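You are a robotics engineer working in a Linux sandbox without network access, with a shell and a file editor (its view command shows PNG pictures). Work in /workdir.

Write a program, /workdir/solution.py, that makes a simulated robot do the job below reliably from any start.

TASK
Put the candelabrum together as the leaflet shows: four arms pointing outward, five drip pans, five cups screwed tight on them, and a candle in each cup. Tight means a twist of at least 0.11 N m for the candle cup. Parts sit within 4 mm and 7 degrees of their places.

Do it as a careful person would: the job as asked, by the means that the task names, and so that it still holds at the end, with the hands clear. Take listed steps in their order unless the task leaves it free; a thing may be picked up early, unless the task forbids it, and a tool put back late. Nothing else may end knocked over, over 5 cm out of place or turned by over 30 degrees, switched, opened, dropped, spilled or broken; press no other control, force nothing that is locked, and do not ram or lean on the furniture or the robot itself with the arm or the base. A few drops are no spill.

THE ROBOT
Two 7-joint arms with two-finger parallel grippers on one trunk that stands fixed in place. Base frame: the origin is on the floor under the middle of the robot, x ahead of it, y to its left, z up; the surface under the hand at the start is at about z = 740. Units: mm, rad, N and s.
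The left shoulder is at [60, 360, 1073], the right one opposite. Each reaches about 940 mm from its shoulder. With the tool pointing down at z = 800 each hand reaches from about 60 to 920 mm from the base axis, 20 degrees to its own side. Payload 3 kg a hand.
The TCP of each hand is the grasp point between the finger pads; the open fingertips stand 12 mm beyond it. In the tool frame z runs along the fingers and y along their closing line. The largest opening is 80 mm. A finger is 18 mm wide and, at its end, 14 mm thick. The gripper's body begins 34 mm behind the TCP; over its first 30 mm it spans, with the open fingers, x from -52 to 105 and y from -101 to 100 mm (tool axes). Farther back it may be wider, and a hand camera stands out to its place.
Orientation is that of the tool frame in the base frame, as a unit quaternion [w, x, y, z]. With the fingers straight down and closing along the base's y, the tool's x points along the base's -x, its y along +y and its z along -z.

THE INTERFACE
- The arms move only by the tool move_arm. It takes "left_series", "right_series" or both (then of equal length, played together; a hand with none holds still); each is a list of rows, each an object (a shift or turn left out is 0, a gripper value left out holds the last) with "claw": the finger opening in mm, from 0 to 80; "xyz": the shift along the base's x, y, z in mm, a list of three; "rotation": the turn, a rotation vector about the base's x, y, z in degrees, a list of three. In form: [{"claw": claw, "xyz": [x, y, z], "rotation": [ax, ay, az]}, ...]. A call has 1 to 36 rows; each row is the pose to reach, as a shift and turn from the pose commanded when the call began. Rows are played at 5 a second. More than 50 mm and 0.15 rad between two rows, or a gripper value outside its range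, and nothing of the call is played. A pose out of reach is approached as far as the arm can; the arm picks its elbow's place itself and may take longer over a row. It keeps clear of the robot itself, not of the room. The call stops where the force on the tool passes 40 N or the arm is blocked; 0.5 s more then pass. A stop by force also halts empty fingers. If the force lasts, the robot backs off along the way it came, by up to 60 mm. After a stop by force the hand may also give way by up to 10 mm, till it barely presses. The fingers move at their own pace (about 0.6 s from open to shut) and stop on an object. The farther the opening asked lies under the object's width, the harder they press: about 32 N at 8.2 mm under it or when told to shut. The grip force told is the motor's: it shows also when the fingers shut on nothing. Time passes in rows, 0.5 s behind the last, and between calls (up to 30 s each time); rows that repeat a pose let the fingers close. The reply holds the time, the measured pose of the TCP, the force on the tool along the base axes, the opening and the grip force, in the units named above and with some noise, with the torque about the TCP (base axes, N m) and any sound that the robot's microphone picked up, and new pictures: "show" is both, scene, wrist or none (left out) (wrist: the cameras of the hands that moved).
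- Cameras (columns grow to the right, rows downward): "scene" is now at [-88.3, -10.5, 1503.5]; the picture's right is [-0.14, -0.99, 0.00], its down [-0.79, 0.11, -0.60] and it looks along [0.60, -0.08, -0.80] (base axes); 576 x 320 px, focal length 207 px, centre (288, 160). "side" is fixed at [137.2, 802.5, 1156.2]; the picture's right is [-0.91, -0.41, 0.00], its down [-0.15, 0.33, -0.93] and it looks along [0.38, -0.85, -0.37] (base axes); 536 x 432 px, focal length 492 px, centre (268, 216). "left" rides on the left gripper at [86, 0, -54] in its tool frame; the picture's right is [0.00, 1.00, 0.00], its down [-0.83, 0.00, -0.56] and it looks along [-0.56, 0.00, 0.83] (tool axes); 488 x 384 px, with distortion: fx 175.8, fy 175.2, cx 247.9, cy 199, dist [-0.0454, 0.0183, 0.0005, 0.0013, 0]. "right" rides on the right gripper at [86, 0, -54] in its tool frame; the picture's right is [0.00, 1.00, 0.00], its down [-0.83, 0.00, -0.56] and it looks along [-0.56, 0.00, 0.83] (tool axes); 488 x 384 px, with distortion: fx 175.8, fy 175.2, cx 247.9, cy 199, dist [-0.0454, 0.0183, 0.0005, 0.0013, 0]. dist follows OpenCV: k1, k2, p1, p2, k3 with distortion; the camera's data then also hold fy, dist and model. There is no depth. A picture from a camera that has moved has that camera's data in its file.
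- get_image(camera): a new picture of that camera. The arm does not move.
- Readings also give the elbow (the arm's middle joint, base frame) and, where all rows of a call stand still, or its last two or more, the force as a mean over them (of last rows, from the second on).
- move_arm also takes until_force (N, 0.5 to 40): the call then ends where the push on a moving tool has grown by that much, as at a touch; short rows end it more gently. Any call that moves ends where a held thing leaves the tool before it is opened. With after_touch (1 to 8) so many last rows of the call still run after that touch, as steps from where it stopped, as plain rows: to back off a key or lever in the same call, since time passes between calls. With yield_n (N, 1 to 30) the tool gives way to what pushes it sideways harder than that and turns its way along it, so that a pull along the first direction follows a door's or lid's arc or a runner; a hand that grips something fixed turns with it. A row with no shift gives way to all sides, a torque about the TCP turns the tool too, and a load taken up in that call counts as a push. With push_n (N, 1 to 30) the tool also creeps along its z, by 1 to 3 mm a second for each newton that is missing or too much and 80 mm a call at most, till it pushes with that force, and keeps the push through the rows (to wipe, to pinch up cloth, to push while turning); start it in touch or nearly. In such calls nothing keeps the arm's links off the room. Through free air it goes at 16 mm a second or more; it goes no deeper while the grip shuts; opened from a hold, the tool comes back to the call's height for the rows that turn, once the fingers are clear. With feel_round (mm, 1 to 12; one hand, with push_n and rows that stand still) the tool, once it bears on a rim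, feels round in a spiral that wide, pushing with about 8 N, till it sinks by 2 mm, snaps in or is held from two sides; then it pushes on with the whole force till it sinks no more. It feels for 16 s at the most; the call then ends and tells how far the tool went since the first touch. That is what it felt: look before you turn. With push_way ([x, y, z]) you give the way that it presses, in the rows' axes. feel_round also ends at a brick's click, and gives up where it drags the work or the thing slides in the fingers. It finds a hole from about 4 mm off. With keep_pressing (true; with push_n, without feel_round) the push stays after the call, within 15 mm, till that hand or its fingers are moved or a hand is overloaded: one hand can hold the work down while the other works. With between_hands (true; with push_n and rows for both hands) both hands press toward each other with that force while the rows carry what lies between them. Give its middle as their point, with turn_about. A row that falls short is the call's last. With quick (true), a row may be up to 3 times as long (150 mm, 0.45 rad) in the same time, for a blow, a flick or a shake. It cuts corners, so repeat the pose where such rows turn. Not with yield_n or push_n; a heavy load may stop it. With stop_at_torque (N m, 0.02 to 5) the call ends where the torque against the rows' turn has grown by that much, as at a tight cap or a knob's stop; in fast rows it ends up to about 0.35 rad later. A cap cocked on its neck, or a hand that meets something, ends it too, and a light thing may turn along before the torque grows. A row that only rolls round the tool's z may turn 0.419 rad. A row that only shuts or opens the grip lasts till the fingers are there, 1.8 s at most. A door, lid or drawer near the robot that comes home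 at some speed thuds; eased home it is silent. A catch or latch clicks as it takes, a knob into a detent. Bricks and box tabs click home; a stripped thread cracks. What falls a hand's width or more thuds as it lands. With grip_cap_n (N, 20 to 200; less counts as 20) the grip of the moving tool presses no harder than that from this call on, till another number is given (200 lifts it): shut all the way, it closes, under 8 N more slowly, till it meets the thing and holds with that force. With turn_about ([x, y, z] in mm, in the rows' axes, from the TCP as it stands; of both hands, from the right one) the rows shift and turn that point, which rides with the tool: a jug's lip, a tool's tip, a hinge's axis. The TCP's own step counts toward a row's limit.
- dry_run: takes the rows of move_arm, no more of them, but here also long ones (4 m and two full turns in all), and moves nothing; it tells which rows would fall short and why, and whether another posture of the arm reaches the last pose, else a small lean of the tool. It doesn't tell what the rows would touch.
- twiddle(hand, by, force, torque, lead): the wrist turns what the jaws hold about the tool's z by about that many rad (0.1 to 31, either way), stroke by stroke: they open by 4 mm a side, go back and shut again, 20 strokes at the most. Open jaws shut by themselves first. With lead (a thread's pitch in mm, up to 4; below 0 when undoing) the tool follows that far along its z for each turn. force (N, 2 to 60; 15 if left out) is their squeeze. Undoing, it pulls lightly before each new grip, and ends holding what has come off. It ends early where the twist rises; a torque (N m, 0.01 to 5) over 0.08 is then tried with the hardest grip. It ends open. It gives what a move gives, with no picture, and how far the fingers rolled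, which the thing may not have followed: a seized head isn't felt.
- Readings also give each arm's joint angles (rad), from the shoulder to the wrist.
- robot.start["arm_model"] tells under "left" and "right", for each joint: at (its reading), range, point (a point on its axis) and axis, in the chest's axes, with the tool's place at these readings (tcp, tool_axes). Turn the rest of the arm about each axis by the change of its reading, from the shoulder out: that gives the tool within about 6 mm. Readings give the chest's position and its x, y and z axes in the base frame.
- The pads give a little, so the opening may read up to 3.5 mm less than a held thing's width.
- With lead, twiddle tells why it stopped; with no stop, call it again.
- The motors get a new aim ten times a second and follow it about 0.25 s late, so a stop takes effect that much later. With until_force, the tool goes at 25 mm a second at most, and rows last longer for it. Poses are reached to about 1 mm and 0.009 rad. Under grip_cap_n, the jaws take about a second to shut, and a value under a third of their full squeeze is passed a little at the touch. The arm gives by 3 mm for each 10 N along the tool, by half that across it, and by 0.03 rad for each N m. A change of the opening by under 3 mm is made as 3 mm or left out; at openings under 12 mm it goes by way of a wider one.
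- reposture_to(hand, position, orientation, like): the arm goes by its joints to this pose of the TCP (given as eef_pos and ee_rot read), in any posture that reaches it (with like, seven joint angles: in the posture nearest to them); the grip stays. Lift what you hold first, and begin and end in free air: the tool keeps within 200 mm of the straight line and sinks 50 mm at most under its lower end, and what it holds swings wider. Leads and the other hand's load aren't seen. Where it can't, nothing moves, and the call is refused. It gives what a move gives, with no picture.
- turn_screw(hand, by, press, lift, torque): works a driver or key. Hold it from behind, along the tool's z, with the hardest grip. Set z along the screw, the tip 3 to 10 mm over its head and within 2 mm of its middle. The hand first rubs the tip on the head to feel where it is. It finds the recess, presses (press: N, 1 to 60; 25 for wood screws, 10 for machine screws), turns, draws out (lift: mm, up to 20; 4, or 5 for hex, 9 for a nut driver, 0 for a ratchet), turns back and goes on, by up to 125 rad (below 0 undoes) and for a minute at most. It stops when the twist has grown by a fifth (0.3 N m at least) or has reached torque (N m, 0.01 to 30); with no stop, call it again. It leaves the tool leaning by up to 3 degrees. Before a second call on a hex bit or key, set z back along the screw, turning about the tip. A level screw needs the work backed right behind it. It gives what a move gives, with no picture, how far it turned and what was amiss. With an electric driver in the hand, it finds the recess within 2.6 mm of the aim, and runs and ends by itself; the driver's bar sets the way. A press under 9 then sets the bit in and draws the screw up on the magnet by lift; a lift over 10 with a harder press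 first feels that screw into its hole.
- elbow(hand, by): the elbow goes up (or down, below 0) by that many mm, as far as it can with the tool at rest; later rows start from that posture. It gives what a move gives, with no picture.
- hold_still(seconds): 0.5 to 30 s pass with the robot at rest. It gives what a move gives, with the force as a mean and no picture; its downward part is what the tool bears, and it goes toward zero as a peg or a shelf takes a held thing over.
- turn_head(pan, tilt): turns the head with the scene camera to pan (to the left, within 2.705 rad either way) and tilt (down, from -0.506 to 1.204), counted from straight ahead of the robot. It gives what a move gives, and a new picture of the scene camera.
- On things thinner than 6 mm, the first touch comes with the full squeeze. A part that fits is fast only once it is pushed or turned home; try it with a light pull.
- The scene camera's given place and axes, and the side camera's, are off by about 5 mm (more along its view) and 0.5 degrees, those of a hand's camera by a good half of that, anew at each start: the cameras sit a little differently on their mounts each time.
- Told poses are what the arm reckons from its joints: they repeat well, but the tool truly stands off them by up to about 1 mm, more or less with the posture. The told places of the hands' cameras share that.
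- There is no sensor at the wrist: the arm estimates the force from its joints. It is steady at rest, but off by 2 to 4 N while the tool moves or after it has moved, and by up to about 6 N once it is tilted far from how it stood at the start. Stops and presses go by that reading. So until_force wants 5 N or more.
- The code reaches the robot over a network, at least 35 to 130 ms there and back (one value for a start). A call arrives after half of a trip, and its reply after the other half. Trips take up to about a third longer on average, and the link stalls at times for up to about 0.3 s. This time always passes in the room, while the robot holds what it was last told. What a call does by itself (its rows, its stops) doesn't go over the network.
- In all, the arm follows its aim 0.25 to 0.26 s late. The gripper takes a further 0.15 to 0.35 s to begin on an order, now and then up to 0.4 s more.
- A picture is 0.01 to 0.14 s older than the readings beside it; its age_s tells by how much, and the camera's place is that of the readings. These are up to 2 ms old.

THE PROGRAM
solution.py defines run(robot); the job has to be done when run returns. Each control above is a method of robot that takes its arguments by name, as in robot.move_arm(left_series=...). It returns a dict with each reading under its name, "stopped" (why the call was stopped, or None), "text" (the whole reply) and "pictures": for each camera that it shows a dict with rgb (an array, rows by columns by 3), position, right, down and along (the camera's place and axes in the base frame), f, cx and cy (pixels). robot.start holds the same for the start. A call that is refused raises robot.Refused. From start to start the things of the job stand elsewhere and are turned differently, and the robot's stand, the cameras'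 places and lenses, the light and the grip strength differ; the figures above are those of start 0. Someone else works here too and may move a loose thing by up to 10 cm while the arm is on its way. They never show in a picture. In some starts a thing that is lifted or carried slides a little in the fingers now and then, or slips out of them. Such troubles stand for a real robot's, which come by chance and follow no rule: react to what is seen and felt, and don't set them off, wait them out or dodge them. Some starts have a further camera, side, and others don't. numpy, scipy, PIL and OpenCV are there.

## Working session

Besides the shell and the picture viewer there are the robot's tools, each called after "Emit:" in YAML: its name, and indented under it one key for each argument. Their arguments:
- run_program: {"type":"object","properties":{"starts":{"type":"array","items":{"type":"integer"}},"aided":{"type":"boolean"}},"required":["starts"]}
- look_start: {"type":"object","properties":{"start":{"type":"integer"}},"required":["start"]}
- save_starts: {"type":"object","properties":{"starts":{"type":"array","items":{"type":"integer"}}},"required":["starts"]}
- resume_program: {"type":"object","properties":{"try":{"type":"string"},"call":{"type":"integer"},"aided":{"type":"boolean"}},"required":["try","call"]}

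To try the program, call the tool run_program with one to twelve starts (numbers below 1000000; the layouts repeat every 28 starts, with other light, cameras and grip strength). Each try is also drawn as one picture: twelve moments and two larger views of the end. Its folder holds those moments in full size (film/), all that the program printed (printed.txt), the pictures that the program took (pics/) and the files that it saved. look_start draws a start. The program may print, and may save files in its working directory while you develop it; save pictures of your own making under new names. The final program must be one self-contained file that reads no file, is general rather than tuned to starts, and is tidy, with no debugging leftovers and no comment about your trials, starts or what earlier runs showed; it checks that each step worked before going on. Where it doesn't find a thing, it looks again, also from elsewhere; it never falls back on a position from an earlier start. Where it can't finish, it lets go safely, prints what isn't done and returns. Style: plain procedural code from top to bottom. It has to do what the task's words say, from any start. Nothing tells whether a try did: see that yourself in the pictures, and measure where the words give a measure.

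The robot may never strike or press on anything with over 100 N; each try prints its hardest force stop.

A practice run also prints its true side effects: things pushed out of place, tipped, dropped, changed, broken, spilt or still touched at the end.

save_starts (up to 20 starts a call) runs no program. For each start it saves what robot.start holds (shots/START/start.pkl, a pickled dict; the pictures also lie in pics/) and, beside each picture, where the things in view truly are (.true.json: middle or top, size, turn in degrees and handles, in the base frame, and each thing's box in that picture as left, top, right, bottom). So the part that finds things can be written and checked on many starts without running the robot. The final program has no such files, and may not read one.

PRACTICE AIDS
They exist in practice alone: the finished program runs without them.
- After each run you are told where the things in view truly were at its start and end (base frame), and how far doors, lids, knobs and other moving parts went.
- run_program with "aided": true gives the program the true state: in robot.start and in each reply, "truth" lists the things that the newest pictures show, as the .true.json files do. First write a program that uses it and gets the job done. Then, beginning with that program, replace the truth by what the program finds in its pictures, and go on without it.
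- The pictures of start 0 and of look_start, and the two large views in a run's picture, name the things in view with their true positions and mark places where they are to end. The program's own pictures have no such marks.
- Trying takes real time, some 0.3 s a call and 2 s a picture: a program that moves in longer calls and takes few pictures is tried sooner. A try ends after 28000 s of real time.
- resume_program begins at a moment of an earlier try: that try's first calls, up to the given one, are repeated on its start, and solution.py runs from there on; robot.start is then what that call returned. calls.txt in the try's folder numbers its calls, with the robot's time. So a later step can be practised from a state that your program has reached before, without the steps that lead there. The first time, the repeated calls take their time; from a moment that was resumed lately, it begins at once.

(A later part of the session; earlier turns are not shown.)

```bash
cd /workdir && cat src/e_move.py src/f_plan.py
```

```text
# ---------------------------------------------------------------- moving the arms

FELL_SHORT = "the hand fell short of its aim"


def down(yaw, tilt=0.0):
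    """The tool's turn with the fingers down, leaning by tilt towards yaw, the way that its camera looks."""
    return turn(z=yaw) @ turn(y=180 - tilt)


def raised(pose, height):
    return shift(z=height) @ pose


def arm_points(job, hand, pose):
    """The shoulder, the wrist and the root of the hand at this pose of the tool."""
    shoulder, root = job["shoulder"][hand], apply(pose, (0, 0, -207))
    outward = root - shoulder
    return shoulder, root - 88 * unit(outward - outward @ pose[:3, 2] * pose[:3, 2]), root


def azimuth(job, hand, pose):
    return heading(pose[:3, 3] - job["shoulder"][hand])


def roll(job, hand, pose):
    """About how far the wrist is rolled from the middle of its range; at its ends, the joint's reading tells which."""
    side = np.clip(SIDE[hand] * (45 + np.degrees(job["now"][hand + "_joint angles"][6])), -30, 30)
    return side + wrap(heading(pose[:3, 1]) - 90 - azimuth(job, hand, pose) + 45 * SIDE[hand] - side)


def steps(job, hand, poses, stride):
    """Poses close enough for rows, along these ones; the wrist rolls the way round that it can."""
    way = []
    for start, end in zip(poses, poses[1:]):
        spin = roll(job, hand, end) - roll(job, hand, start) + azimuth(job, hand, end) - azimuth(job, hand, start)
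        lean = turn_between(start, turn(z=-spin) @ end)
        offset = end[:3, 3] - start[:3, 3]
        count = int(max(length(offset) / stride, (abs(spin) + length(lean)) / stride * 5.5)) + 1
        for share in np.arange(1, count + 1) / count:
            way.append(turn(z=share * spin) @ turn(*share * lean) @ start)
            way[-1][:3, 3] = start[:3, 3] + share * offset
    return way


def rows(start, poses):
    """The poses as rows that count from the start; their turns run on past half a turn."""
    series, last = [], np.zeros(3)
    for pose in poses:
        twist = turn_between(start, pose)
        last = min((twist, twist - 360 * unit(twist)), key=lambda option: length(option - last))
        series.append({"xyz": (pose - start)[:3, 3].tolist(), "rotation": last.tolist()})
    return series


def tool_pose(job, hand):
    w, x, y, z = job["now"][hand + "_ee_rot"]
    pose = shift(*job["now"][hand + "_eef_pos"])
    pose[:3, :3] = Rotation.from_quat([x, y, z, w]).as_matrix()
    return pose


def finger_gap(job, hand):
    return job["now"][hand + "_finger_gap"]


def note_reply(job, hand, reply, aim=None):
    """Keeps the readings, and the pose that the arm now aims at: the next rows count from that."""
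    job["now"] = reply
    pose = tool_pose(job, hand)
    if aim is not None and not reply["stopped"]:
        offset, twist = (pose - aim)[:3, 3], turn_between(aim, pose)
        if length(offset) > 1.5 or length(twist) > 1: log('   off aim', hand, offset, twist, ps(aim))  #D
        if length(offset) < 4:
            pose = turn(*0.2 * twist) @ aim
            pose[:3, 3] = aim[:3, 3] + 0.2 * offset
    job["aim"][hand] = pose


def carries(job, hand):
    return job["load"] is not None and job["load"]["hand"] == hand


def move(job, hand, poses, claw=None, stride=45, hold=0, show="none", **options):
    """Takes the tool through these poses. Returns why it was stopped, or None."""
    way = steps(job, hand, [job["aim"][hand], *poses], min(stride, 30) if carries(job, hand) else stride)
    way += way[-1:] * hold
    while way:
        start = job["aim"][hand]
        count = next((i for i, pose in enumerate(way[:36]) if length(turn_between(start, pose)) > 165), 36)
        part, way = way[:count], way[count:]
        series = [row if claw is None else {**row, "claw": float(claw)} for row in rows(start, part)]
        reply = job["robot"].move_arm(**{hand + "_series": series}, show="none" if way else show, **options)
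        note_reply(job, hand, reply, part[-1])
        if carries(job, hand) and finger_gap(job, hand) < 4:
            job["last seen"].append((job["aim"][hand] if reply["stopped"] else start)[:3, 3])
            job["load"] = None
            raise RuntimeError("the part isn't in the fingers")
        if reply["stopped"]:
            return reply["stopped"]
        short = length((job["aim"][hand] - part[-1])[:3, 3]) + length(turn_between(job["aim"][hand], part[-1]))
        if short > 8 and "push_n" not in options:
            return FELL_SHORT
    return None


def go(job, hand, poses, **options):
    """A move that nothing should stop."""
    stopped = move(job, hand, poses, **options)
    if stopped:
        raise RuntimeError(stopped)


def look(job, hand, poses, **options):
    """Goes through these poses and returns the hand camera's view from the last."""
    go(job, hand, poses, hold=1, show="wrist", **options)
    return make_view(job["now"]["pictures"][hand], tool_pose(job, hand), finger_gap(job, hand), job["cameras"][hand])


# ---------------------------------------------------------------- choosing grips and ways

# The gripper's body, the box on its one side and the camera on its other, by two corners each.
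HAND_BOXES = [((-22, -102, -50), (22, 102, -34)), ((-33, -104, -145), (33, 104, -46)),
              ((-52, -30, -84), (0, 30, -36)), ((-44, -65, -100), (0, 65, -38)),
              ((72, -16, -90), (105, 16, -43)), ((30, -16, -100), (116, 16, -58))]
PINCH = {"arm": (2, 0, 33.5), "pan": (0, 0, 7), "cup": (0, 0, 22), "candle": (0, 0, 68)}
WIDTH = {"arm": 14, "pan": 49, "cup": 29, "candle": 20}
BEST_TILT = {"arm": 12, "pan": -12, "cup": 0, "candle": 0}
SPARE = 12      # how much wider than a part the fingers open
HOVER = 50      # the height over a grip from which the hand looks before and after it
WAY_OUT = 80    # how far the hand comes and goes in a straight line
REACH = 716     # from the shoulder to the wrist
PARKED = [-0.39, -0.55, 0.0, 2.64, 0.0, 1.06, -0.39]    # joint angles, with the elbow up


def obstacles(job, but=None):
    return np.vstack([np.zeros((0, 3))] + [cloud(thing) for thing in job["things"] if thing is not but])


def hand_boxes(gap):
    return np.array([((-x, side * gap / 2, back), (x, side * (gap / 2 + thick), front))
                     for side in (1, -1) for x, thick, back, front in ((9, 15, -6, 12), (11, 27, -36, -6))] + HAND_BOXES)


def box_heights(pose, boxes):
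    """How high each box is over the table."""
    return apply(pose, boxes.mean(1))[:, 2] - abs(boxes[:, 1] - boxes[:, 0]) @ abs(pose[2, :3]) / 2 - TABLE


def clearances(points, pose, boxes):
    """How far, up to 30 mm, each of these boxes on the tool is from the points."""
    points = apply(inverse(pose), points)
    points = points[((points > boxes.min((0, 1)) - 30) & (points < boxes.max((0, 1)) + 30)).all(1)]
    beyond = abs(points[:, None] - boxes.mean(1)) - abs(boxes[:, 1] - boxes[:, 0]) / 2
    return length(np.maximum(beyond, 0)).min(0, initial=30)


def arm_clearance(job, hand, points, pose):
    """The same for the wrist and the forearm, taken as a chain of balls."""
    shoulder, wrist, root = arm_points(job, hand, pose)
    balls = np.array([apply(pose, (0, 0, -150)), root, *[wrist + d * unit(shoulder - wrist) for d in (0, 70, 140, 210)]])
    points = points[points[:, 2] > balls[:, 2].min() - 100]
    return min(length(points[:, None] - balls).min(initial=100), balls[:, 2].min() - TABLE) - 70


def effort(job, hand, pose, gap, points, way_out=UP):
    """How awkward it is for a hand to come to this pose and to leave it again; infinite if it can't."""
    shoulder, wrist, root = arm_points(job, hand, pose)
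    stretch, rolled, boxes = length(wrist - shoulder), abs(roll(job, hand, pose)), hand_boxes(gap)
    heights = box_heights(pose, boxes)
    if not (230 < stretch < REACH and rolled < 145 and root[0] > 220 and abs(root[1]) < 800
            and heights[:4].min() > 1 and heights[4:].min() > 3):
        return np.inf
    room = arm_clearance(job, hand, points, pose)
    points = points[length(points - pose[:3, 3]) < 240]
    for distance in (0, 20, 45, WAY_OUT):
        room = np.minimum(room, clearances(points, shift(*distance * way_out) @ pose, boxes))
        if room[:4].min() < 2 or room[4:].min() < 3.5:
            return np.inf
    posture = max(0, stretch - 640, 320 - stretch) / 20 + (rolled / 130) ** 4
    cramp = max(0, 320 - root[0]) + max(0, -100 - SIDE[hand] * root[1])
    return (posture + cramp / 80 + 5 / room[:4].min() + 10 / min(*room[4:], *heights[4:])
            + 10 / max(clearances(job["wood"], pose, boxes).min(), 1.5))


def grips(thing, tilts, leans):
    """Ways to take a thing, as (awkwardness, width, tool poses that all hold it alike)."""
    kind, pose = thing["kind"], thing["pose"]
    if kind == "arm":
        along, collar = heading(pose[:, 0]), np.subtract(ARM_SEAT, 2 * UP)
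        ways = [(3, 22, collar, [along + np.copysign(90, pose[2, 1])])]
        if slant(pose) < 20:
            ways += [(3, 22, collar, [along - np.copysign(90, pose[2, 1])])]
            ways += [(0, WIDTH[kind], PINCH[kind], [along + side]) for side in (0, 180)]
    elif 25 < slant(pose) < 155:
        ways = [(0, WIDTH[kind], PINCH[kind], [heading(pose[:, 2]) + side]) for side in (0, 180)]
    else:
        ways = [(0, WIDTH[kind], PINCH[kind], range(0, 360, 15))]
    for (cost, width, pinch, yaws), tilt, lean in product(ways, tilts, leans):
        poses = [shift(*apply(pose, pinch)) @ turn(z=yaw) @ turn(x=lean) @ down(0, tilt) for yaw in yaws]
        back = max(4, (box_heights(poses[0], hand_boxes(width + SPARE))[:4].min() - 2) / poses[0][2, 2])
        poses = [tool @ shift(z=-back) for tool in poses]
        if back < 11 and clearances(cloud(thing), poses[0], hand_boxes(width + SPARE)).min() > 1.5:
            yield cost + abs(tilt - BEST_TILT[kind]) / 15 + abs(lean) / 2, width, poses


def seat_goals(job, thing, held, width):
    """Tool poses that put a part, held like this, into the open places: (awkwardness, pose, place).

    A cup's thread takes either the arms' studs or the middle one; it is tried on an arm first."""
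    kind, places = thing["kind"], open_places(job, thing["kind"])
    if kind == "cup" and CENTRE in places[1:]:
        places = [CENTRE] if thing.get("for middle") else places[:-1]
    strays = [other["pose"][:3, 3] for other in loose(job) if other is not thing]
    places = [place for place in places if all(length(seat(job, kind, place)[:3, 3] - at) > 25 for at in strays)]
    return [(0, seat(job, kind, place) @ turn(z=spin) @ inverse(held), place)
            for place in places if width == WIDTH[kind] for spin in ([0] if kind == "arm" else range(0, 360, 20))]


def upside_down(held):
    return held[2, 2] > 0.8


def table_goals(job, thing, held, width):
    """The same for the free stands on the table. A part that rights itself may be let go a little askew."""
    askew, goals = 20 if thing["kind"] in ("pan", "cup") and slant(held) < 155 else 0, []
    for lack in range(-askew, askew + 1, 10):
        tools = [(cost, stand @ inverse(held) @ turn(y=lack)) for cost, stand in job["stands"]]
        lift = TABLE - cloud({**thing, "pose": tools[0][1] @ held})[:, 2].min()
        drop = max(0, *np.repeat((1.5, 3.5), (4, len(HAND_BOXES))) - box_heights(tools[0][1], hand_boxes(width)) - lift)
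        if drop < 4:
            goals += [(cost + abs(lack) / 4 + 3 * drop, raised(tool, lift + drop), None) for cost, tool in tools]
    return goals


def lifting_goals(job, thing, held, width):
    """The same for a part that is upside down: it is only lifted, for the other hand to take it."""
    return [(0, raised(thing["pose"] @ inverse(held), HOVER), None)] if upside_down(held) else []


def later_obstacles(job, thing):
    """What will be in the way when this part's turn has come."""
    parts = finished(job, ORDER[:ORDER.index(thing["kind"]) + 1])
    return np.vstack([obstacles(job, thing), *map(cloud, parts)])


def grip_efforts(job, thing, points):
    """How awkward each of the plain grips on a thing is, for either hand, the easiest first."""
    return sorted(min(effort(job, hand, pose, width + SPARE, points) for pose in poses)
                  for (_, width, poses), hand in product(grips(thing, range(-24, 25, 12), [0]), HANDS)
                  if width == WIDTH[thing["kind"]] or slant(thing["pose"]) > 20) or [np.inf]


def free_stands(job, thing, rest):
    """Poses on the table for a part that rests like this, with room round them: (awkwardness, pose)."""
    points, skin = later_obstacles(job, thing), cloud({**thing, "pose": rest})
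    rest = shift(*-skin.mean(0)[:2], -skin[:, 2].min()) @ rest
    taken = cKDTree(np.vstack([points, job["wood"], job["off table"]])[:, :2])
    spots = table_grid((330, -500), (820, 500), 15)
    farther = np.max([length((spots - job["shoulder"][hand])[:, :2]) for hand in HANDS], axis=0)
    lack = np.maximum(85 - taken.query(spots[:, :2])[0], 0) / 12 + np.clip(farther - 700, 0, 150) / 60
    stands = []
    for _ in range(6):
        best = lack.argmin()
        for yaw in range(0, 360, 30):
            part = {**thing, "pose": shift(*spots[best]) @ turn(z=yaw) @ rest}
            if thing["kind"] == "arm" or 25 < slant(rest) < 155 or yaw == 0:
                room = taken.query(cloud(part)[:, :2])[0].min()
                cost = lack[best] + np.minimum(grip_efforts(job, part, points)[:8], 12).mean() + 30 / (room + 1)
            stands.append((cost, part["pose"]))
        lack[length(spots - spots[best]) < 90] += 4
    return stands


def coming_down(pose):
    return [raised(pose, 70), pose]


def reaches(job, hand, poses):
    """Whether the arm gets to the last of these poses, by the robot's own reckoning."""
    park(job, HANDS[hand == "left"])
    series = rows(job["aim"][hand], steps(job, hand, [job["aim"][hand], *poses], 300))
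    try:
        reply = job["robot"].dry_run(**{hand + "_series": series})
    except job["robot"].Refused:
        return False
    if hand + " hand would fall short" in reply: log('   dry', len(series), pt(poses[-1]), reply['text'])  #D
    return str(len(series)) not in re.findall(r"\d+", str(reply.get(hand + " hand would fall short")).split("(")[0])


def whim(job):
    """A random cost that grows while the job doesn't get ahead, so that other ways get tried."""
    return job["whim"] * job["random"].random()


def ranked_goals(job, hand, thing, held, width, goals, points):
    """The goals that this hand can come down to, the least awkward first."""
    ranked = [(cost + effort(job, hand, pose, width + SPARE, points) + whim(job), pose, place)
              for cost, pose, place in goals(job, thing, held, width)]
    return sorted((goal for goal in ranked if goal[0] < np.inf), key=lambda goal: goal[0])


def make_plan(job, thing, goals):
    """The hand, grip and goal with which a thing is best moved, or None."""
    points = obstacles(job, thing)
    for tilts, leans in (((-24, -12, 0, 12, 18, 24), [0]), (range(-60, 41, 5), [0]), ((-12, 0, 12), (-12, -6, 6, 12))):
        plans = []
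        for (cost, width, poses), hand in product(grips(thing, tilts, leans), HANDS):
            efforts = [effort(job, hand, pose, width + SPARE, points) + whim(job) for pose in poses]
            if min(efforts) < np.inf:
                grip = poses[np.argmin(efforts)]
                ranked = ranked_goals(job, hand, thing, inverse(grip) @ thing["pose"], width, goals, points)
                plans += [{"cost": cost + min(efforts) + later, "hand": hand, "thing": thing, "grip": grip,
                           "width": width, "goal": goal, "place": place} for later, goal, place in ranked[:2]]
        for plan in sorted(plans, key=lambda plan: plan["cost"])[:10]:
            way = coming_down(plan["grip"])
            if reaches(job, plan["hand"], way) and reaches(job, plan["hand"], way + coming_down(plan["goal"])):
                return plan
    return None


def makeshift_plan(job, thing):
    """For a part that no proper grip gets at: the best of many random ways to come along the fingers and
    pinch it anyhow, or else to nudge it aside with the outside of a finger. None if there is no such way."""
    random, skin, others, points = job["random"], cloud(thing), obstacles(job, thing), obstacles(job)
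    close = points[length(points - middle(thing)) < 130][::8]
    taken, plans = cKDTree(np.vstack([others, job["off table"]])), []
    for offset in random.uniform(-1, 1, 18000) * np.tile((0, 25, 90), 6000):
        opening = min(80, WIDTH[thing["kind"]] + random.uniform(SPARE, 100))
        grip = shift(*random.choice(skin)) @ down(*random.uniform((0, -60), (360, 25))) @ shift(0, -offset, -4)
        boxes = hand_boxes(opening)
        grip = raised(grip, max(0, 3.5 - box_heights(grip, boxes).min()))
        x, y, z = apply(inverse(grip), skin).T
        swept = y[(abs(x) < 9) & (z < 10)]
        if len(plans) > 400 or len(swept) < 15 or clearances(close, grip, boxes).min() < 3:
            continue
        if abs(swept).max() < opening / 2:
            nudge = 0
            cost = np.ptp(swept) / 5 + abs(swept.mean()) / 8 + 40 * np.hypot(x.mean(), z.mean()) / np.ptp(skin, 0).max()
        else:
            push = np.copysign(random.uniform(20, 55), swept[0])
            nudge = push + np.copysign(abs(swept).min() - opening / 2 - 15, push)
            room = min(taken.query(skin + share * push * grip[:3, 1])[0].min() for share in (0.5, 1))
            crowd = [np.exp(-length((others - middle(thing) - way * grip[:3, 1])[:, :2]) / 30).sum() for way in (0, push)]
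            cost = 15 + 40 * crowd[1] / crowd[0] + 30 / (room + 1) - len(swept) / 20
        for hand in HANDS:
            strain = sum(effort(job, hand, pose, opening, near, -grip[:3, 2])
                         + effort(job, hand, pose @ shift(z=-WAY_OUT), opening, near)
                         for pose, near in ((grip, points), (grip @ shift(y=nudge), others)))
            if strain < np.inf:
                plans.append({"cost": cost + strain / 3, "hand": hand, "thing": thing, "grip": grip, "opening": opening,
                              "nudge": nudge, "held": shift(y=-swept.mean()) @ inverse(grip) @ thing["pose"]})
    plans.sort(key=lambda plan: plan["cost"])
    return next((plan for plan in plans[:20] if reaches(job, plan["hand"], coming_down(plan["grip"]))), None)


def choose_goal(job, goals):
    """Gives the held part the best of these goals that the arm reaches. Returns whether there is one."""
    load, hand = job["load"], job["load"]["hand"]
    for _, goal, place in ranked_goals(job, hand, load["thing"], load["held"], load["width"], goals, obstacles(job))[:30]:
        if reaches(job, hand, coming_down(goal)):
            load.update(goal=goal, place=place)
            return True
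    return False


def within_reach(job, hand, pose):
    """The pose, drawn towards the shoulder as far as that is needed."""
    for _ in range(3):
        shoulder, wrist, _ = arm_points(job, hand, pose)
        pose = shift(*max(0, length(wrist - shoulder) - REACH) * unit((shoulder - wrist)[:2])) @ pose
    return pose


def route(job, hand, end):
    """A way to this pose that keeps the hand, and what it holds, well over everything."""
    boxes, points = hand_boxes(finger_gap(job, hand)), obstacles(job)
    if carries(job, hand):
        load = apply(job["load"]["held"], SHAPES[job["load"]["thing"]["kind"]]["cloud"])
        boxes = np.vstack([boxes, [[load.min(0), load.max(0)]]])
    for height in np.arange(TABLE + 70, TABLE + 380, 15):
        ends = [raised(pose, max(0, height - pose[2, 3])) for pose in (job["aim"][hand], end)]
        way = [within_reach(job, hand, pose) for pose in ends[:1] + steps(job, hand, ends, 20)]
        if all(box_heights(pose, boxes).min() > 58 and clearances(points, pose, boxes).min() > 15
               and arm_clearance(job, hand, points, pose) > 5 for pose in way):
            break
    return way[:-1:2] + [way[-1], end]


def elbow_astray(job, hand):
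    return abs(job["now"][hand + "_joint angles"][2]) > 0.6


def park(job, hand):
    """Takes a hand out of the way, and its elbow too. An arm that is wedged in its joints goes by its joints."""
    pose = shift(400, 500 * SIDE[hand], TABLE + 320) @ down(0)
    stopped = length((job["aim"][hand] - pose)[:3, 3]) > 20 and move(job, hand, route(job, hand, pose))
    if stopped and stopped != FELL_SHORT:
        raise RuntimeError(stopped)
    if stopped or elbow_astray(job, hand):
        with suppress(job["robot"].Refused):
            note_reply(job, hand, job["robot"].reposture_to(hand=hand, position=pose[:3, 3].tolist(),
                                                            orientation=[0, 0, 1, 0], like=PARKED))
        log('   repostured', hand, job['now'][hand + '_joint angles'], pt(job['aim'][hand]))  #D
    if length((job["aim"][hand] - pose)[:3, 3]) > 150:
        raise RuntimeError(f"the {hand} hand can't get out of the way")


def look_from(job, hand, pose, **options):
    """Gets the other arm out of the way, travels to this pose and returns the view from there."""
    park(job, HANDS[hand == "left"])
    return look(job, hand, route(job, hand, within_reach(job, hand, pose)), **options)
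```

```bash
cd /workdir && cat src/g_see.py
```

```text
# ---------------------------------------------------------------- keeping track of the things

ORDER = ("arm", "pan", "cup", "candle")
COUNT = {"arm": 4, "pan": 5, "cup": 5, "candle": 5}
BEARER = {"arm": "foot", "pan": "arm", "cup": "pan", "candle": "cup"}
CENTRE = 4      # places 0 to 3 are those on the arms


def loose(job, kinds=ORDER):
    return [thing for thing in job["things"] if thing["kind"] in kinds and "place" not in thing]


def mounted(job, kind, place):
    return next((thing for thing in job["things"] if (thing["kind"], thing.get("place")) == (kind, place)), None)


def among(thing, things):
    return any(other is thing for other in things)


def forget(job, thing):
    job["things"] = [other for other in job["things"] if other is not thing]


def neighbours(job, thing):
    return [other for other in job["things"] if other is not thing and length(middle(other) - middle(thing)) < 170]


def open_places(job, kind):
    """The places that this kind may go to next. The middle candle comes last, as it would be in the hand's way."""
    places = [place for place in range(COUNT[kind]) if not mounted(job, kind, place)]
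    return [place for place in places if (kind, place) != ("candle", CENTRE)] or places


def bearer(job, kind, place):
    return mounted(job, BEARER[kind], place) or job["foot"]


def seat_offset(kind, place):
    """Where a part sits on the one that bears it."""
    return {"arm": turn(z=90 * place) @ shift(SOCKET_OUT, 0, BLOCK_TOP - PEG_LENGTH) @ turn(y=DROOP),
            "pan": shift(*(FOOT_SEAT if place == CENTRE else ARM_SEAT)),
            "cup": shift(z=PAN_FLOOR), "candle": shift(z=CUP_FLOOR)}[kind]


def seat(job, kind, place):
    pose = bearer(job, kind, place)["pose"] @ seat_offset(kind, place)
    return shift(*pose[:3, 3]) @ turn(z=heading(pose[:, 0]))


def finished(job, kinds):
    """The parts of the first kinds, where the leaflet has them."""
    parts = []
    for place in range(5):
        pose = job["foot"]["pose"]
        for kind in kinds[place == CENTRE:]:
            pose = pose @ seat_offset(kind, place)
            parts.append({"kind": kind, "pose": pose, "place": place})
    return parts


def true_place(job, kind, place):
    return next(part["pose"] for part in finished(job, ORDER) if (part["kind"], part["place"]) == (kind, place))


def missing(job):
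    counts = {kind: COUNT[kind] - sum(thing["kind"] == kind for thing in job["things"]) for kind in ORDER}
    return {kind: count for kind, count in counts.items() if count > 0}


def colour_seen(view, thing, others):
    """How much of a thing the view could show, and how much of that has the thing's colour."""
    points = apply(thing["pose"], SHAPES[thing["kind"]]["core"][::4])
    pixels = project(view, points)[0]
    seen = in_picture(view, pixels) & ~hidden(view, points, [view["fingers"], *map(body, others)])
    column, row = np.round(pixels[seen]).astype(int).T
    return seen.mean(), view[COLOURS[thing["kind"]]][row, column].sum() / max(seen.sum(), 1)


def refresh(job, views, things):
    """Measures these loose things anew where the views show them, and forgets those that are gone."""
    for thing in things:
        others = neighbours(job, thing)
        if max(colour_seen(view, thing, others)[0] for view in views) > 0.7:
            anew = settle(views, thing["kind"], thing["pose"], others)
            log('   refresh', th(anew), 'by', (anew['pose'] - thing['pose'])[:3, 3], '' if believable(anew) else 'GONE', te(anew['kind'], anew['pose']))  #D
            if believable(anew):
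                thing.update(anew)
            else:
                forget(job, thing)
                job["last seen"].append(middle(thing))


def find_missing(job, views, **stretch):
    found = find(views, missing(job), job["things"], **stretch)
    for thing in found: log('   found', th(thing))  #D
    job["things"] += found


def scan_table(job):
    """Views of the whole table from both hands; each scan takes them from other places."""
    views = []
    for hand, ys in (("left", (40, 330)), ("right", (-230, -520))):
        park(job, HANDS[hand == "left"])
        for x, y, tilt in ((520, ys[0], -30), (700, ys[0], -10), (700, ys[1], -10), (520, ys[1], -30)):
            dx, dy, yaw = job["random"].uniform(-50, 50, 3) * (job["scans"] > 0)
            pose = within_reach(job, hand, shift(x + dx, y + dy, TABLE + 300) @ down(yaw, tilt))
            views.append(look(job, hand, route(job, hand, pose), claw=80))
    job["scans"] += 1
    return views


def views_round(job, hand, point, stands, back=0):
    """Views of a point from these (roll, tilt, height over the table) stands, made higher where things are near."""
    views, points = [], obstacles(job)
    for rolled, tilt, height in stands:
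        pose = shift(point[0], point[1], TABLE + height)
        rolled = SIDE[hand] * (rolled - 45) + 4 * job["whim"] * job["random"].uniform(-1, 1)
        pose = pose @ down(azimuth(job, hand, pose) + rolled, tilt) @ shift(back)
        while effort(job, hand, within_reach(job, hand, pose), 80, points) > 7 and pose[2, 3] < TABLE + 300:
            pose = raised(pose, 20)
        views.append(look_from(job, hand, pose, claw=80))
    return views


def calibrate(job, hand):
    """Learns how this hand's camera sits on its mount, from views all round the foot."""
    foot, job["cameras"][hand]["error"] = job["foot"], np.eye(4)
    views = views_round(job, hand, foot["pose"][:3, 3], [
        (125, -15, 175), (45, -10, 280), (40, 12, 180), (-45, -20, 175), (-125, -15, 175), (-120, -15, 280)])
    for _ in range(2):
        foot["pose"], met = fit(views, "foot", foot["pose"], [3, 3, 0, 0, 0, 3], mount=(2.5, 0.3))
    log('cal', hand, ps(foot['pose']), met, job['cameras'][hand]['error'][:3, 3], turn_between(np.eye(4), job['cameras'][hand]['error']))  #D
    if met < 0.45:
        raise RuntimeError("the foot isn't where it seemed to be")
    return views


def survey(job):
    """Finds the foot, the leaflet and the parts, and calibrates the cameras on the way."""
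    views = scan_table(job)
    job["things"] = find(views, {"foot": 1}, [])
    if not job["things"]:
        raise RuntimeError("the foot wasn't found")
    job["foot"] = job["things"][0]
    centre = job["foot"]["pose"][:2, 3]
    behind = {"low": centre + (100, -200), "high": centre + (420, 200)}
    job["things"] += find(views, {"leaflet": 1}, [job["foot"]], **behind)
    views += calibrate(job, "right")[1::4] + calibrate(job, "left")[1::4]
    job["things"] = [job["foot"]] + find(views, {"leaflet": 1}, [job["foot"]], **behind)
    job["wood"] = wood_points(views)
    log([th(t) for t in job['things']], len(job['wood']))  #D
    find_missing(job, views)
    job["off table"] = off_table_points(views, job["things"])
    job["surveyed"] = True


def search(job):
    """Looks for the missing parts: where one was last seen, else all over the table."""
    if job["last seen"]:
        point = np.maximum(job["last seen"].pop(), (350, -700, 0))
        hand = HANDS[int(point[1] < 0)]
        views = views_round(job, hand, point, [(rolled, -15, 200) for rolled in (110, 0, -110)])
        stretch = {"low": point[:2] - 220, "high": point[:2] + 220}
    else:
        views, stretch = scan_table(job), {}
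    find_missing(job, views, any_way_up=True, **stretch)
    if not missing(job):
        job["last seen"].clear()


def shift_mounted(job, thing, pose):
    """Gives the foot, or a part on it, a new pose; what is joined to it moves along."""
    change = pose @ inverse(thing["pose"])
    for part in job["things"]:
        joined = "place" in part and (thing is job["foot"] or part["place"] == thing["place"] and part["kind"] != "arm")
        if joined or part is thing:
            part["pose"] = change @ part["pose"]


def measure_mounted(job, views, thing):
    """Measures the foot or a part on it anew.
    Returns how far it stands over its place: infinite if it isn't there, not a number if the place is out of sight."""
    kind, others = thing["kind"], neighbours(job, thing)
    if job["load"]:
        others.append({"kind": job["load"]["thing"]["kind"], "pose": views[-1]["tool"] @ job["load"]["held"]})
    sideways, spin = {"foot": (2, 1), "arm": (1.5, 2.5)}.get(kind, (3, 0))
    slack = kind == "cup" and thing["place"] not in job["tight"]
    usual, rare = ([sideways, sideways, height, 0, 0, spin] for height in (2 if slack else 0.3, 4))
    pose, met = wary_fit(views, kind, thing["pose"], usual, rare, others, shift(*thing["pose"][:3, 3]))
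    shown, coloured = np.transpose([colour_seen(view, {"kind": kind, "pose": pose}, others) for view in views])
    log('   mounted', kind, thing.get('place'), ps(pose), 'met %.2f shown %.2f col %.2f' % (met, shown.max(), shown @ coloured / max(shown.sum(), 1e-9)), 'by', (pose - thing['pose'])[:3, 3], te(kind, pose))  #D
    if shown.max() < 0.15:
        return np.nan
    if met < 0.33 or shown @ coloured <= 0.55 * shown.sum():
        return np.inf
    proud = pose[2, 3] - thing["pose"][2, 3]
    shift_mounted(job, thing, raised(pose, -proud))
    return proud


def check_mounted(job, views, part, supposed=False):
    """Forgets a part that isn't at its place; one that stands too high there counts as loose again."""
    proud = measure_mounted(job, views, part)
    covered = any(mounted(job, kind, part["place"]) for kind in ORDER[ORDER.index(part["kind"]) + 1:])
    if proud == np.inf or supposed and np.isnan(proud):
        forget(job, part)
    elif proud > 3 + THREAD * (part["kind"] == "cup") and not covered:
        log('   PROUD', part['kind'], part['place'], proud)  #D
        del part["place"]
        part["pose"] = raised(part["pose"], proud)


def review(job):
    """Looks at the candelabrum from all round and sets right what is known of it."""
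    foot, lacking = job["foot"], missing(job)
    centre = foot["pose"][:3, 3]
    views = views_round(job, HANDS[int(centre[1] < 0)], centre, [(rolled, 0, 200) for rolled in (120, 0, -120)], 60)
    if measure_mounted(job, views, foot) > 4:
        found = find(views, {"foot": 1}, [], centre[:2] - 160, centre[:2] + 160)
        if not found:
            raise RuntimeError("the foot wasn't found again")
        quarters = round((heading(foot["pose"][:, 0]) - heading(found[0]["pose"][:, 0])) / 90)
        shift_mounted(job, foot, found[0]["pose"] @ turn(z=90 * quarters))
    for kind in ORDER:
        for part in filter(None, [mounted(job, kind, place) for place in range(COUNT[kind])]):
            check_mounted(job, views, part)
        for place in range(COUNT[kind]):
            borne = bearer(job, kind, place)["kind"] == BEARER[kind] or (kind, place) == ("pan", CENTRE)
            if borne and kind in missing(job) and not mounted(job, kind, place):
                pose = bearer(job, kind, place)["pose"] @ seat_offset(kind, place)
                job["things"].append({"kind": kind, "pose": pose, "place": place})
                check_mounted(job, views, job["things"][-1], supposed=True)
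    if sum(missing(job).values()) > sum(lacking.values()):
        log('   LOST', missing(job))  #D
        job["last seen"].append(centre)
```

```bash
cd /workdir && cat src/h_job.py; ls runs | tr '\n' ' '; du -sh runs; df -h /workdir
```

```text
# ---------------------------------------------------------------- handling the parts

# How far a part goes down into its place before it rests there, or before its thread begins.
DEPTH = {"arm": PEG_LENGTH, "pan": STUD_HEIGHT, "cup": STUD_HEIGHT - PAN_FLOOR - THREAD,
         "candle": CUP_HEIGHT - CUP_FLOOR}
TOUCH = 7       # N
TIGHT = 0.2     # N m


def measure_load(job, view):
    """Finds out how the part sits in the fingers now: it may have slid or turned between them."""
    load, tool = job["load"], view["tool"]
    kind, pose = load["thing"]["kind"], tool @ load["held"]
    if abs(finger_gap(job, load["hand"]) - load["width"]) > 4.5:
        raise RuntimeError(f"the {kind} isn't rightly in the fingers")
    others, rare = neighbours(job, {"kind": kind, "pose": pose}), [2, 0.7, 4, 1.2, 6, 0.8]
    best, met = wary_fit([view], kind, pose, [0.3, 0.7, 0.3, 1.2, 0.4, 0.8], rare, others, tool)
    for swing in (-24, -12, 12, 24) if met < 0.55 else ():
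        swung = fit([view], kind, tool @ turn(y=swing) @ load["held"], rare, list(map(body, others)), tool)
        best, met = swung if swung[1] > met + 0.08 else (best, met)
    log('   held', kind, 'gap', finger_gap(job, load['hand']), 'met %.2f' % met, 'by', (inverse(tool) @ best - load['held'])[:3, 3], turn_between(load['held'], inverse(tool) @ best), te(kind, best))  #D
    load["held"] = inverse(tool) @ best


def pick_up(job, plan):
    """Looks at the part from two places close by, takes it and lifts it."""
    hand, thing, opening = plan["hand"], plan["thing"], plan["width"] + SPARE
    before, hover = thing["pose"], raised(plan["grip"], HOVER)
    aside = min((raised(hover @ shift(y=side), height) for side in (70, -70) for height in (25, 60, 140)),
                key=lambda pose: effort(job, hand, pose, opening, obstacles(job)) + pose[2, 3] / 30)
    views = [look_from(job, hand, pose, claw=opening) for pose in (aside, hover)]
    refresh(job, views, [thing] + [other for other in neighbours(job, thing) if among(other, loose(job))])
    grip = turn(z=turn_between(before, thing["pose"])[2]) @ plan["grip"]
    grip[:3, 3] = (thing["pose"] @ inverse(before) @ plan["grip"])[:3, 3]
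    grip = raised(grip, max(0, 1.5 - box_heights(grip, hand_boxes(opening)).min()))
    if not among(thing, job["things"]) or length((grip - plan["grip"])[:3, 3]) > 12:
        raise RuntimeError(f"the {thing['kind']} isn't where it was")
    if clearances(obstacles(job, thing), grip, hand_boxes(opening)).min() < 1.5:
        raise RuntimeError(f"there is no room for this grip on the {thing['kind']}")
    go(job, hand, [raised(grip, 32)], stride=15)
    move(job, hand, [grip], stride=5, until_force=TOUCH + 2)
    if tool_pose(job, hand)[2, 3] > grip[2, 3] + 6:
        raise RuntimeError(f"the hand met something on its way down to the {thing['kind']}")
    go(job, hand, [job["aim"][hand]], claw=0, hold=2)
    forget(job, thing)
    held = inverse(tool_pose(job, hand)) @ thing["pose"]
    held[1, 3] = (inverse(grip) @ thing["pose"])[1, 3]
    job["load"] = {**plan, "held": held}
    go(job, hand, [raised(grip, 24)], stride=8)
    measure_load(job, look(job, hand, [within_reach(job, hand, raised(grip, 62))], stride=20))


def touch_down(job, hand, goal, past=9, force=TOUCH):
    """Sinks till the held part touches, or till it is so far past the goal. Returns how far it is over the goal."""
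    here = job["aim"][hand]
    stopped = move(job, hand, [raised(here, goal[2, 3] - here[2, 3] - past)], stride=2, until_force=force)
    log('   lowered', (tool_pose(job, hand) - goal)[:3, 3], job['now'][hand + '_wrist_force'], bool(stopped))  #D
    return tool_pose(job, hand)[2, 3] - goal[2, 3]


def lower(job, hand, goal, depth, past=9):
    """Brings the held part just over its goal, makes up for what the arm is off there, and touches down."""
    go(job, hand, [raised(goal, depth + 14), raised(goal, depth + 6)], stride=15)
    note_reply(job, hand, job["now"])
    go(job, hand, [raised(goal, depth + 3)], stride=2)
    return touch_down(job, hand, goal, past)


def let_go(job):
    """Opens the fingers and lifts the hand. Returns a view of the part."""
    load, hand, thing = job["load"], job["load"]["hand"], job["load"]["thing"]
    thing["pose"] = tool_pose(job, hand) @ load["held"]
    job["things"].append(thing)
    job["load"] = None
    go(job, hand, [job["aim"][hand]], claw=min(80, load["width"] + SPARE), hold=2)
    go(job, hand, [raised(job["aim"][hand], 25)], stride=10)
    return look(job, hand, [within_reach(job, hand, raised(job["aim"][hand], HOVER - 25))])


def hand_over(job):
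    """Turns the held part over: the other hand takes it from the far side, with both hands level."""
    load, giver = job["load"], job["load"]["hand"]
    taker, opening, foot_y = HANDS[giver == "left"], load["width"] + SPARE, job["foot"]["pose"][1, 3]
    meeting = shift(500, foot_y - np.copysign(220, foot_y), TABLE + 320)
    level = {hand: meeting @ down(-90 * SIDE[hand], 90) @ turn(z=45) for hand in HANDS}
    apart = {hand: shift(y=170 * SIDE[hand]) @ meeting @ down(-45 * SIDE[hand]) for hand in HANDS}
    axis = load["held"][:3, 2] * np.sign(load["held"][2, 2])
    offer = level[giver] @ turn(*np.degrees(np.arcsin(np.cross(axis, UP))))
    park(job, taker)
    go(job, giver, route(job, giver, apart[giver]) + [offer @ shift(z=-100), offer])
    grip = shift(*apply(offer @ load["held"], PINCH[load["thing"]["kind"]]) - meeting[:3, 3]) @ level[taker] @ shift(z=-4)
    try:
        go(job, taker, [apart[taker], grip @ shift(z=-140), grip @ shift(z=-45)], claw=opening)
        go(job, taker, [grip], stride=5, until_force=2 * TOUCH)
        go(job, taker, [grip], claw=0, hold=2)
        log('   handover', finger_gap(job, taker), job['now'][taker + '_wrist_force'], job['now']['left_joint angles'], job['now']['right_joint angles'])  #D
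        if abs(finger_gap(job, taker) - load["width"]) > 4.5:
            go(job, taker, [grip], claw=opening, hold=2)
            raise RuntimeError("the other hand didn't get hold of the part")
        load.update(hand=taker, held=inverse(grip) @ offer @ load["held"])
        go(job, giver, [offer], claw=opening, hold=2)
    finally:
        for hand in (giver, taker):
            move(job, hand, [level[hand] @ shift(z=-140), apart[hand]])
    park(job, giver)


def set_down(job):
    """Puts the held part on a free spot of the table: the right way up if that can be, else as it lay or hangs."""
    load, thing = job["load"], job["load"]["thing"]
    well_held = "nudge" not in load
    if well_held and upside_down(load["held"]):
        hand_over(job)
    for rest in [np.eye(4)] * well_held + [thing["pose"], down(0) @ load["held"]]:
        job["stands"] = free_stands(job, thing, rest)
        if choose_goal(job, table_goals):
            break
    else:
        raise RuntimeError(f"there is no place to put the {thing['kind']} down")
    log('  set down', pt(load['goal']), 'slant %.0f' % slant(load['goal'] @ load['held']))  #D
    go(job, load["hand"], route(job, load["hand"], raised(load["goal"], 40)))
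    if lower(job, load["hand"], load["goal"], 15, past=30) < -28:
        raise RuntimeError("the table wasn't felt")
    refresh(job, [let_go(job)], [thing])


def fetch(job, plan):
    """Gets a part out of a tight spot with a makeshift pinch or a nudge."""
    hand, thing, grip = plan["hand"], plan["thing"], plan["grip"]
    before = middle(thing)
    refresh(job, [look_from(job, hand, grip @ shift(z=-WAY_OUT), claw=plan["opening"])], [thing])
    if not among(thing, job["things"]) or length(middle(thing) - before) > 8:
        raise RuntimeError(f"the {thing['kind']} isn't where it was")
    move(job, hand, [grip], stride=5, until_force=TOUCH + 2)
    arrived = length((job["aim"][hand] - grip)[:3, 3]) < 6
    if arrived and plan["nudge"]:
        move(job, hand, [job["aim"][hand] @ shift(y=plan["nudge"])], stride=3, until_force=TOUCH + 2)
    elif arrived:
        move(job, hand, [job["aim"][hand]], claw=0, hold=2)
    forget(job, thing)
    go(job, hand, [job["aim"][hand] @ shift(z=-WAY_OUT)], stride=6)
    log('   fetched', arrived, finger_gap(job, hand))  #D
    if 4 < finger_gap(job, hand) < plan["opening"] - 3:
        job["load"] = {**plan, "width": finger_gap(job, hand)}
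        set_down(job)
    else:
        job["last seen"].append(before)


def aim_at_place(job):
    """Looks at the held part and at its place from just over it, and works out the goal anew."""
    load, hand, place = job["load"], job["load"]["hand"], job["load"]["place"]
    kind, goal = load["thing"]["kind"], load["goal"]
    ahead = 0 if kind == "arm" else 25 * np.cross(goal[:3, 1], UP)
    view = look_from(job, hand, shift(*ahead + (DEPTH[kind] + 28) * UP) @ goal)
    measure_load(job, view)
    if abs(measure_mounted(job, [view], bearer(job, kind, place))) > 5:
        raise RuntimeError(f"the place for the {kind} isn't where it was")
    target = seat(job, kind, place)
    spin = 0 if kind == "arm" else heading(goal[:, 1]) - heading((target @ inverse(load["held"]))[:, 1])
    load["goal"] = target @ turn(z=spin) @ inverse(load["held"])
    log('   goal', pt(load['goal']), 'target', ps(target))  #D
    if clearances(obstacles(job), load["goal"], hand_boxes(load["width"] + SPARE)).min() < 0.5:
        raise RuntimeError(f"the {kind} sits too far askew in the fingers")


def insert(job):
    """Lowers the held part into its place. Where it stays on the rim, it is tried a little to each side,
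    and then the hand feels round for the hole. Returns how far over its goal it came to rest."""
    load, hand, kind = job["load"], job["load"]["hand"], job["load"]["thing"]["kind"]
    # A cup that doesn't meet its thread mustn't be pressed into the pan, where it would jam.
    past = THREAD - 0.3 if kind == "cup" else 9
    for _ in range(3):
        aim_at_place(job)
        goal = raised(load["goal"], THREAD * (kind == "cup"))
        left = lower(job, hand, goal, DEPTH[kind], past)
        for n in range(10):
            if left > DEPTH[kind] / 2:
                beside = shift(*apply(turn(z=137.5 * n), (0.5 * np.sqrt(n + 2), 0, left + 2))) @ goal
                go(job, hand, [raised(job["aim"][hand], 2.5), beside])
                left = touch_down(job, hand, goal, past)
        if left > DEPTH[kind] / 2:
            move(job, hand, [job["aim"][hand]], hold=2, push_n=TOUCH - 2, feel_round=4, push_way=[0, 0, -1])
            note_reply(job, hand, job["now"])
            log('   FELT', (tool_pose(job, hand) - goal)[:3, 3], job['now'][hand + '_wrist_force'])  #D
        if left > 2.5:
            go(job, hand, [raised(job["aim"][hand], 3)])
            note_reply(job, hand, job["now"])
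            left = touch_down(job, hand, goal, past, TOUCH + 3)
        if -7 < left < 3.5:
            return left
        go(job, hand, [raised(job["aim"][hand], DEPTH[kind] + 10 - left)], stride=8)
    raise RuntimeError(f"the {kind} won't go into its place")


def find_thread(job):
    """Sets the held cup on a stud. One that sinks past the start of the thread doesn't take that stud,
    and is tried on the other kind; if it sinks there too, it goes back and screwing will tell."""
    hand, cup = job["load"]["hand"], job["load"]["thing"]
    undecided = "for middle" not in cup and CENTRE in open_places(job, "cup")[1:]
    left = insert(job)
    for for_middle in (True, False):
        if undecided and left < -0.6 * THREAD:
            log('   OTHER STUD', left)  #D
            cup["for middle"] = for_middle
            go(job, hand, [raised(job["aim"][hand], 25)], stride=4)
            if not choose_goal(job, seat_goals):
                raise RuntimeError("the cup's stud can't be reached with this grip")
            left = insert(job)


def put_in(job):
    """Puts the held part into its place, lets go and sees that it sits there."""
    load, hand, thing = job["load"], job["load"]["hand"], job["load"]["thing"]
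    kind = thing["kind"]
    (find_thread if kind == "cup" else insert)(job)
    place = load["place"]
    if kind == "cup":
        job["tight"].discard(place)
    if kind == "candle" and place != CENTRE:
        # An arm has play in its socket; the candle serves to set it straight.
        true = true_place(job, kind, place)
        astray = true[:3, 1] @ (true - seat(job, kind, place))[:3, 3]
        move(job, hand, [shift(*astray * true[:3, 1]) @ job["aim"][hand]], stride=2, until_force=TOUCH)
    view = let_go(job)
    thing.update(place=place, pose=bearer(job, kind, place)["pose"] @ seat_offset(kind, place))
    if measure_mounted(job, [view], thing) > 3 + THREAD * (kind == "cup"):
        raise RuntimeError(f"the {kind} doesn't sit in its place")


def screw(job, hand, point, by, torque):
    """Turns what lies between the fingers at this point. Returns whether its twist rose to the torque."""
    here = job["aim"][hand]
    move(job, hand, [shift(*point - here[:3, 3]) @ here], stride=5, until_force=TOUCH + 2)
    if job["aim"][hand][2, 3] > point[2] + 3:
        raise RuntimeError("the hand met something on its way down to the cup")
    note_reply(job, hand, job["robot"].twiddle(hand=hand, by=by, force=20, torque=torque, lead=1.0))
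    log('   twiddle', hand, by, torque, job['now'].get('fingers rolled'), job['now'].get('strokes'), tool_pose(job, hand)[:3, 3] - point, slant(tool_pose(job, hand)).round(1), finger_gap(job, hand))  #D
    return "rose to the torque" in str(job["now"]["stopped"])


def tighten(job, cup):
    """Screws a cup down till it twice stands the twist. One that only spins counts as loose again."""
    points, opening, grip_height = obstacles(job, cup), WIDTH["cup"] + SPARE + 4, CUP_HEIGHT - 2
    over = shift(*cup["pose"][:3, 3] + grip_height * UP)
    stands = {hand: over @ down(azimuth(job, hand, over) - 45 * SIDE[hand]) for hand in HANDS}
    hand = min(HANDS, key=lambda hand: effort(job, hand, raised(stands[hand], HOVER), opening, points)
               + length((job["aim"][hand] - over)[:3, 3]) / 500 + whim(job))
    if min(clearances(points, over @ down(yaw), hand_boxes(opening)).min() for yaw in range(0, 360, 10)) < 1:
        raise RuntimeError("there is no room to turn the cup")
    if measure_mounted(job, [look_from(job, hand, raised(stands[hand], HOVER), claw=opening)], cup) > THREAD + 3.5:
        raise RuntimeError("the cup isn't on its stud")
    point = cup["pose"][:3, 3] + grip_height * UP
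    go(job, hand, [shift(*point - over[:3, 3] + 24 * UP) @ stands[hand]], stride=15)
    stood = 0
    for by, torque in ((17, TIGHT), (6, TIGHT), (3, TIGHT), (3, 0.75 * TIGHT), (3, 0.75 * TIGHT)):
        if stood < 2:
            stood += screw(job, hand, point + THREAD * (by > 6) * UP, by, torque)
    go(job, hand, [raised(job["aim"][hand], 25)], claw=opening, stride=10)
    proud = measure_mounted(job, [look_from(job, hand, raised(stands[hand], HOVER))], cup)
    if not stood:
        cup["for middle"] = cup.pop("place") != CENTRE
    if stood < 2 or proud > THREAD - 0.5:
        raise RuntimeError("the cup didn't get tight")
    job["tight"].add(cup["place"])


# ---------------------------------------------------------------- the job

def hemmed_in(job, thing):
    """Whether the parts that are mounted before this one would keep the hands from it."""
    return grip_efforts(job, thing, later_obstacles(job, thing))[0] > 4


def fallen(thing):
    return slant(thing["pose"]) > 20


def proper_plan(job, thing, due):
    """A plan that takes a part to its place if it is due, or else stands it upright on a free spot."""
    plan = due and make_plan(job, thing, seat_goals)
    if not plan:
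        job["stands"] = free_stands(job, thing, np.eye(4))
        plan = make_plan(job, thing, lifting_goals if slant(thing["pose"]) > 145 else table_goals)
    return plan


def move_part(job, kind):
    """Mounts a part of this kind, or first moves one to where it can be taken better."""
    centre = job["foot"]["pose"][:3, 3]
    near = [thing for thing in loose(job) if length(middle(thing) - centre) < 200 and hemmed_in(job, thing)]
    parts = [thing for thing in near if thing["kind"] != kind]
    parts += sorted(loose(job, [kind]), key=lambda thing: (not fallen(thing), not among(thing, near), -middle(thing)[1]))
    parts.sort(key=lambda thing: thing.get("tries", 0) // 3)
    for desperate, thing in product((False, True), parts):
        plan = not desperate and proper_plan(job, thing, thing["kind"] == kind)
        plan = plan or desperate != fallen(thing) and makeshift_plan(job, thing)
        if plan:
            break
        log('no plan', th(thing))  #D
    else:
        raise RuntimeError(f"no hand gets at any {kind}")
    log('PLAN', th(thing), plan['hand'], pt(plan['grip']), '->', *([plan['place'], pt(plan['goal'])] if 'goal' in plan else ['FETCH', round(plan['opening']), round(plan['nudge'])]), 'cost %.1f' % plan['cost'])  #D
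    thing["tries"] = thing.get("tries", 0) + 1
    if "nudge" in plan:
        fetch(job, plan)
    else:
        pick_up(job, plan)
        (set_down if plan["place"] is None else put_in)(job)


def slack_cups(job):
    return [cup for place in range(5) if place not in job["tight"] and (cup := mounted(job, "cup", place))]


def stage(job):
    """The kind whose turn it is, or None when all are in their places and the cups are tight."""
    return next((kind for kind in ORDER if open_places(job, kind) or kind == "cup" and slack_cups(job)), None)


def next_step(job):
    """Does the next thing that is to be done. Returns False when there is none."""
    for hand in HANDS:
        if elbow_astray(job, hand):
            park(job, hand)
    kind = stage(job)
    if not job["surveyed"]:
        survey(job)
    elif job["reviewed"] != kind:
        log('REVIEW', kind)  #D
        review(job)
        job["reviewed"] = stage(job)
    elif kind is None:
        return False
    elif kind == "cup" and slack_cups(job):
        log('TIGHTEN', slack_cups(job)[0]['place'])  #D
        tighten(job, slack_cups(job)[0])
    elif missing(job) and (job["last seen"] or job["scans"] < 2 or not loose(job, [kind])):
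        log('SEARCH', missing(job), job['last seen'])  #D
        search(job)
        if not loose(job, [kind]):
            raise RuntimeError(f"no {kind} was found")
    else:
        move_part(job, kind)
    return True


def recover(job):
    """After a mishap: lifts the hands and puts down what is still held."""
    for hand in HANDS:
        if job["aim"][hand][2, 3] < TABLE + 260:
            move(job, hand, [within_reach(job, hand, raised(job["aim"][hand], 40))], stride=10)
    if job["load"]:
        set_down(job)


def work(job):
    """Goes on step by step while the job gets ahead. Returns the last mishap if it had to give up."""
    mishap, upset, best, idle = "the job didn't get ahead", False, 0, 0
    while idle < 36:
        done = sum("place" in thing for thing in job["things"]) + len(job["tight"])
        best, idle = max(best, done), 0 if done > best else idle + 1
        job["whim"] = min(idle // 7, 4)
        try:
            if upset:
                recover(job)
            upset = False
            checkpoint(job)  #D
            if not next_step(job):
                return None
        except (RuntimeError, job["robot"].Refused) as trouble:
            log('TROUBLE', trouble)  #D
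            mishap, upset, job["reviewed"] = str(trouble), True, "nothing"
    return mishap


def run(robot):
    chest = np.array(robot.start["chest position"])
    job = {"robot": robot, "aim": {}, "things": [], "wood": np.zeros((0, 3)), "load": None, "tight": set(),
           "shoulder": {hand: chest + robot.start["arm_model"][hand]["point"][0] for hand in HANDS},
           "cameras": {hand: {"error": np.eye(4)} for hand in HANDS}, "last seen": [], "scans": 0,
           "surveyed": False, "reviewed": ORDER[0], "random": np.random.default_rng(0), "whim": 0}
    job.update(DEV.get('resume', {}))  #D
    for hand in HANDS:
        note_reply(job, hand, robot.start)
    mishap = work(job)
    try:
        if mishap:
            recover(job)
        for hand in HANDS:
            park(job, hand)
    except (RuntimeError, robot.Refused) as trouble:
        print(f"The hands couldn't be cleared: {trouble}.")
    if mishap:
        lacking = [f"{count} {kind}(s) not in place" for kind in ORDER
                   if (count := sum(not mounted(job, kind, place) for place in range(COUNT[kind])))]
        print(f"Not done: {', '.join([*lacking, f'{len(slack_cups(job))} mounted cup(s) not tight'])}; {mishap}.")
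    else:
        print("The candelabrum is put together.")
003_start0 004_start0 005_start0 006_start1 007_start0 007_start1 007_start2 007_start3 007_start4 007_start5 007_start6 007_start7 007_start8 007_start9 008_start0 008_start1 008_start2 008_start3 008_start4 008_start5 009_start0 009_start1 010_start0 010_start1 011_start0 012_start0 013_start0 013_start2 013_start3 014_start3 014_start4 015_start5 015_start6 015_start7 016_start0 016_start1 016_start3 016_start4 017_start0 017_start1 017_start2 017_start20 017_start21 017_start22 017_start4 017_start5 017_start6 017_start7 017_start8 017_start9 018_start10 018_start11 018_start12 018_start13 018_start14 018_start15 018_start16 018_start17 018_start18 018_start19 018_start2 018_start8 019_start10 019_start19 019_start20 019_start21 019_start22 019_start23 019_start24 019_start25 019_start26 019_start27 1.3G	runs
Filesystem      Size  Used Avail Use% Mounted on
/dev/vda        252G  2.9G   79G   4% /
```

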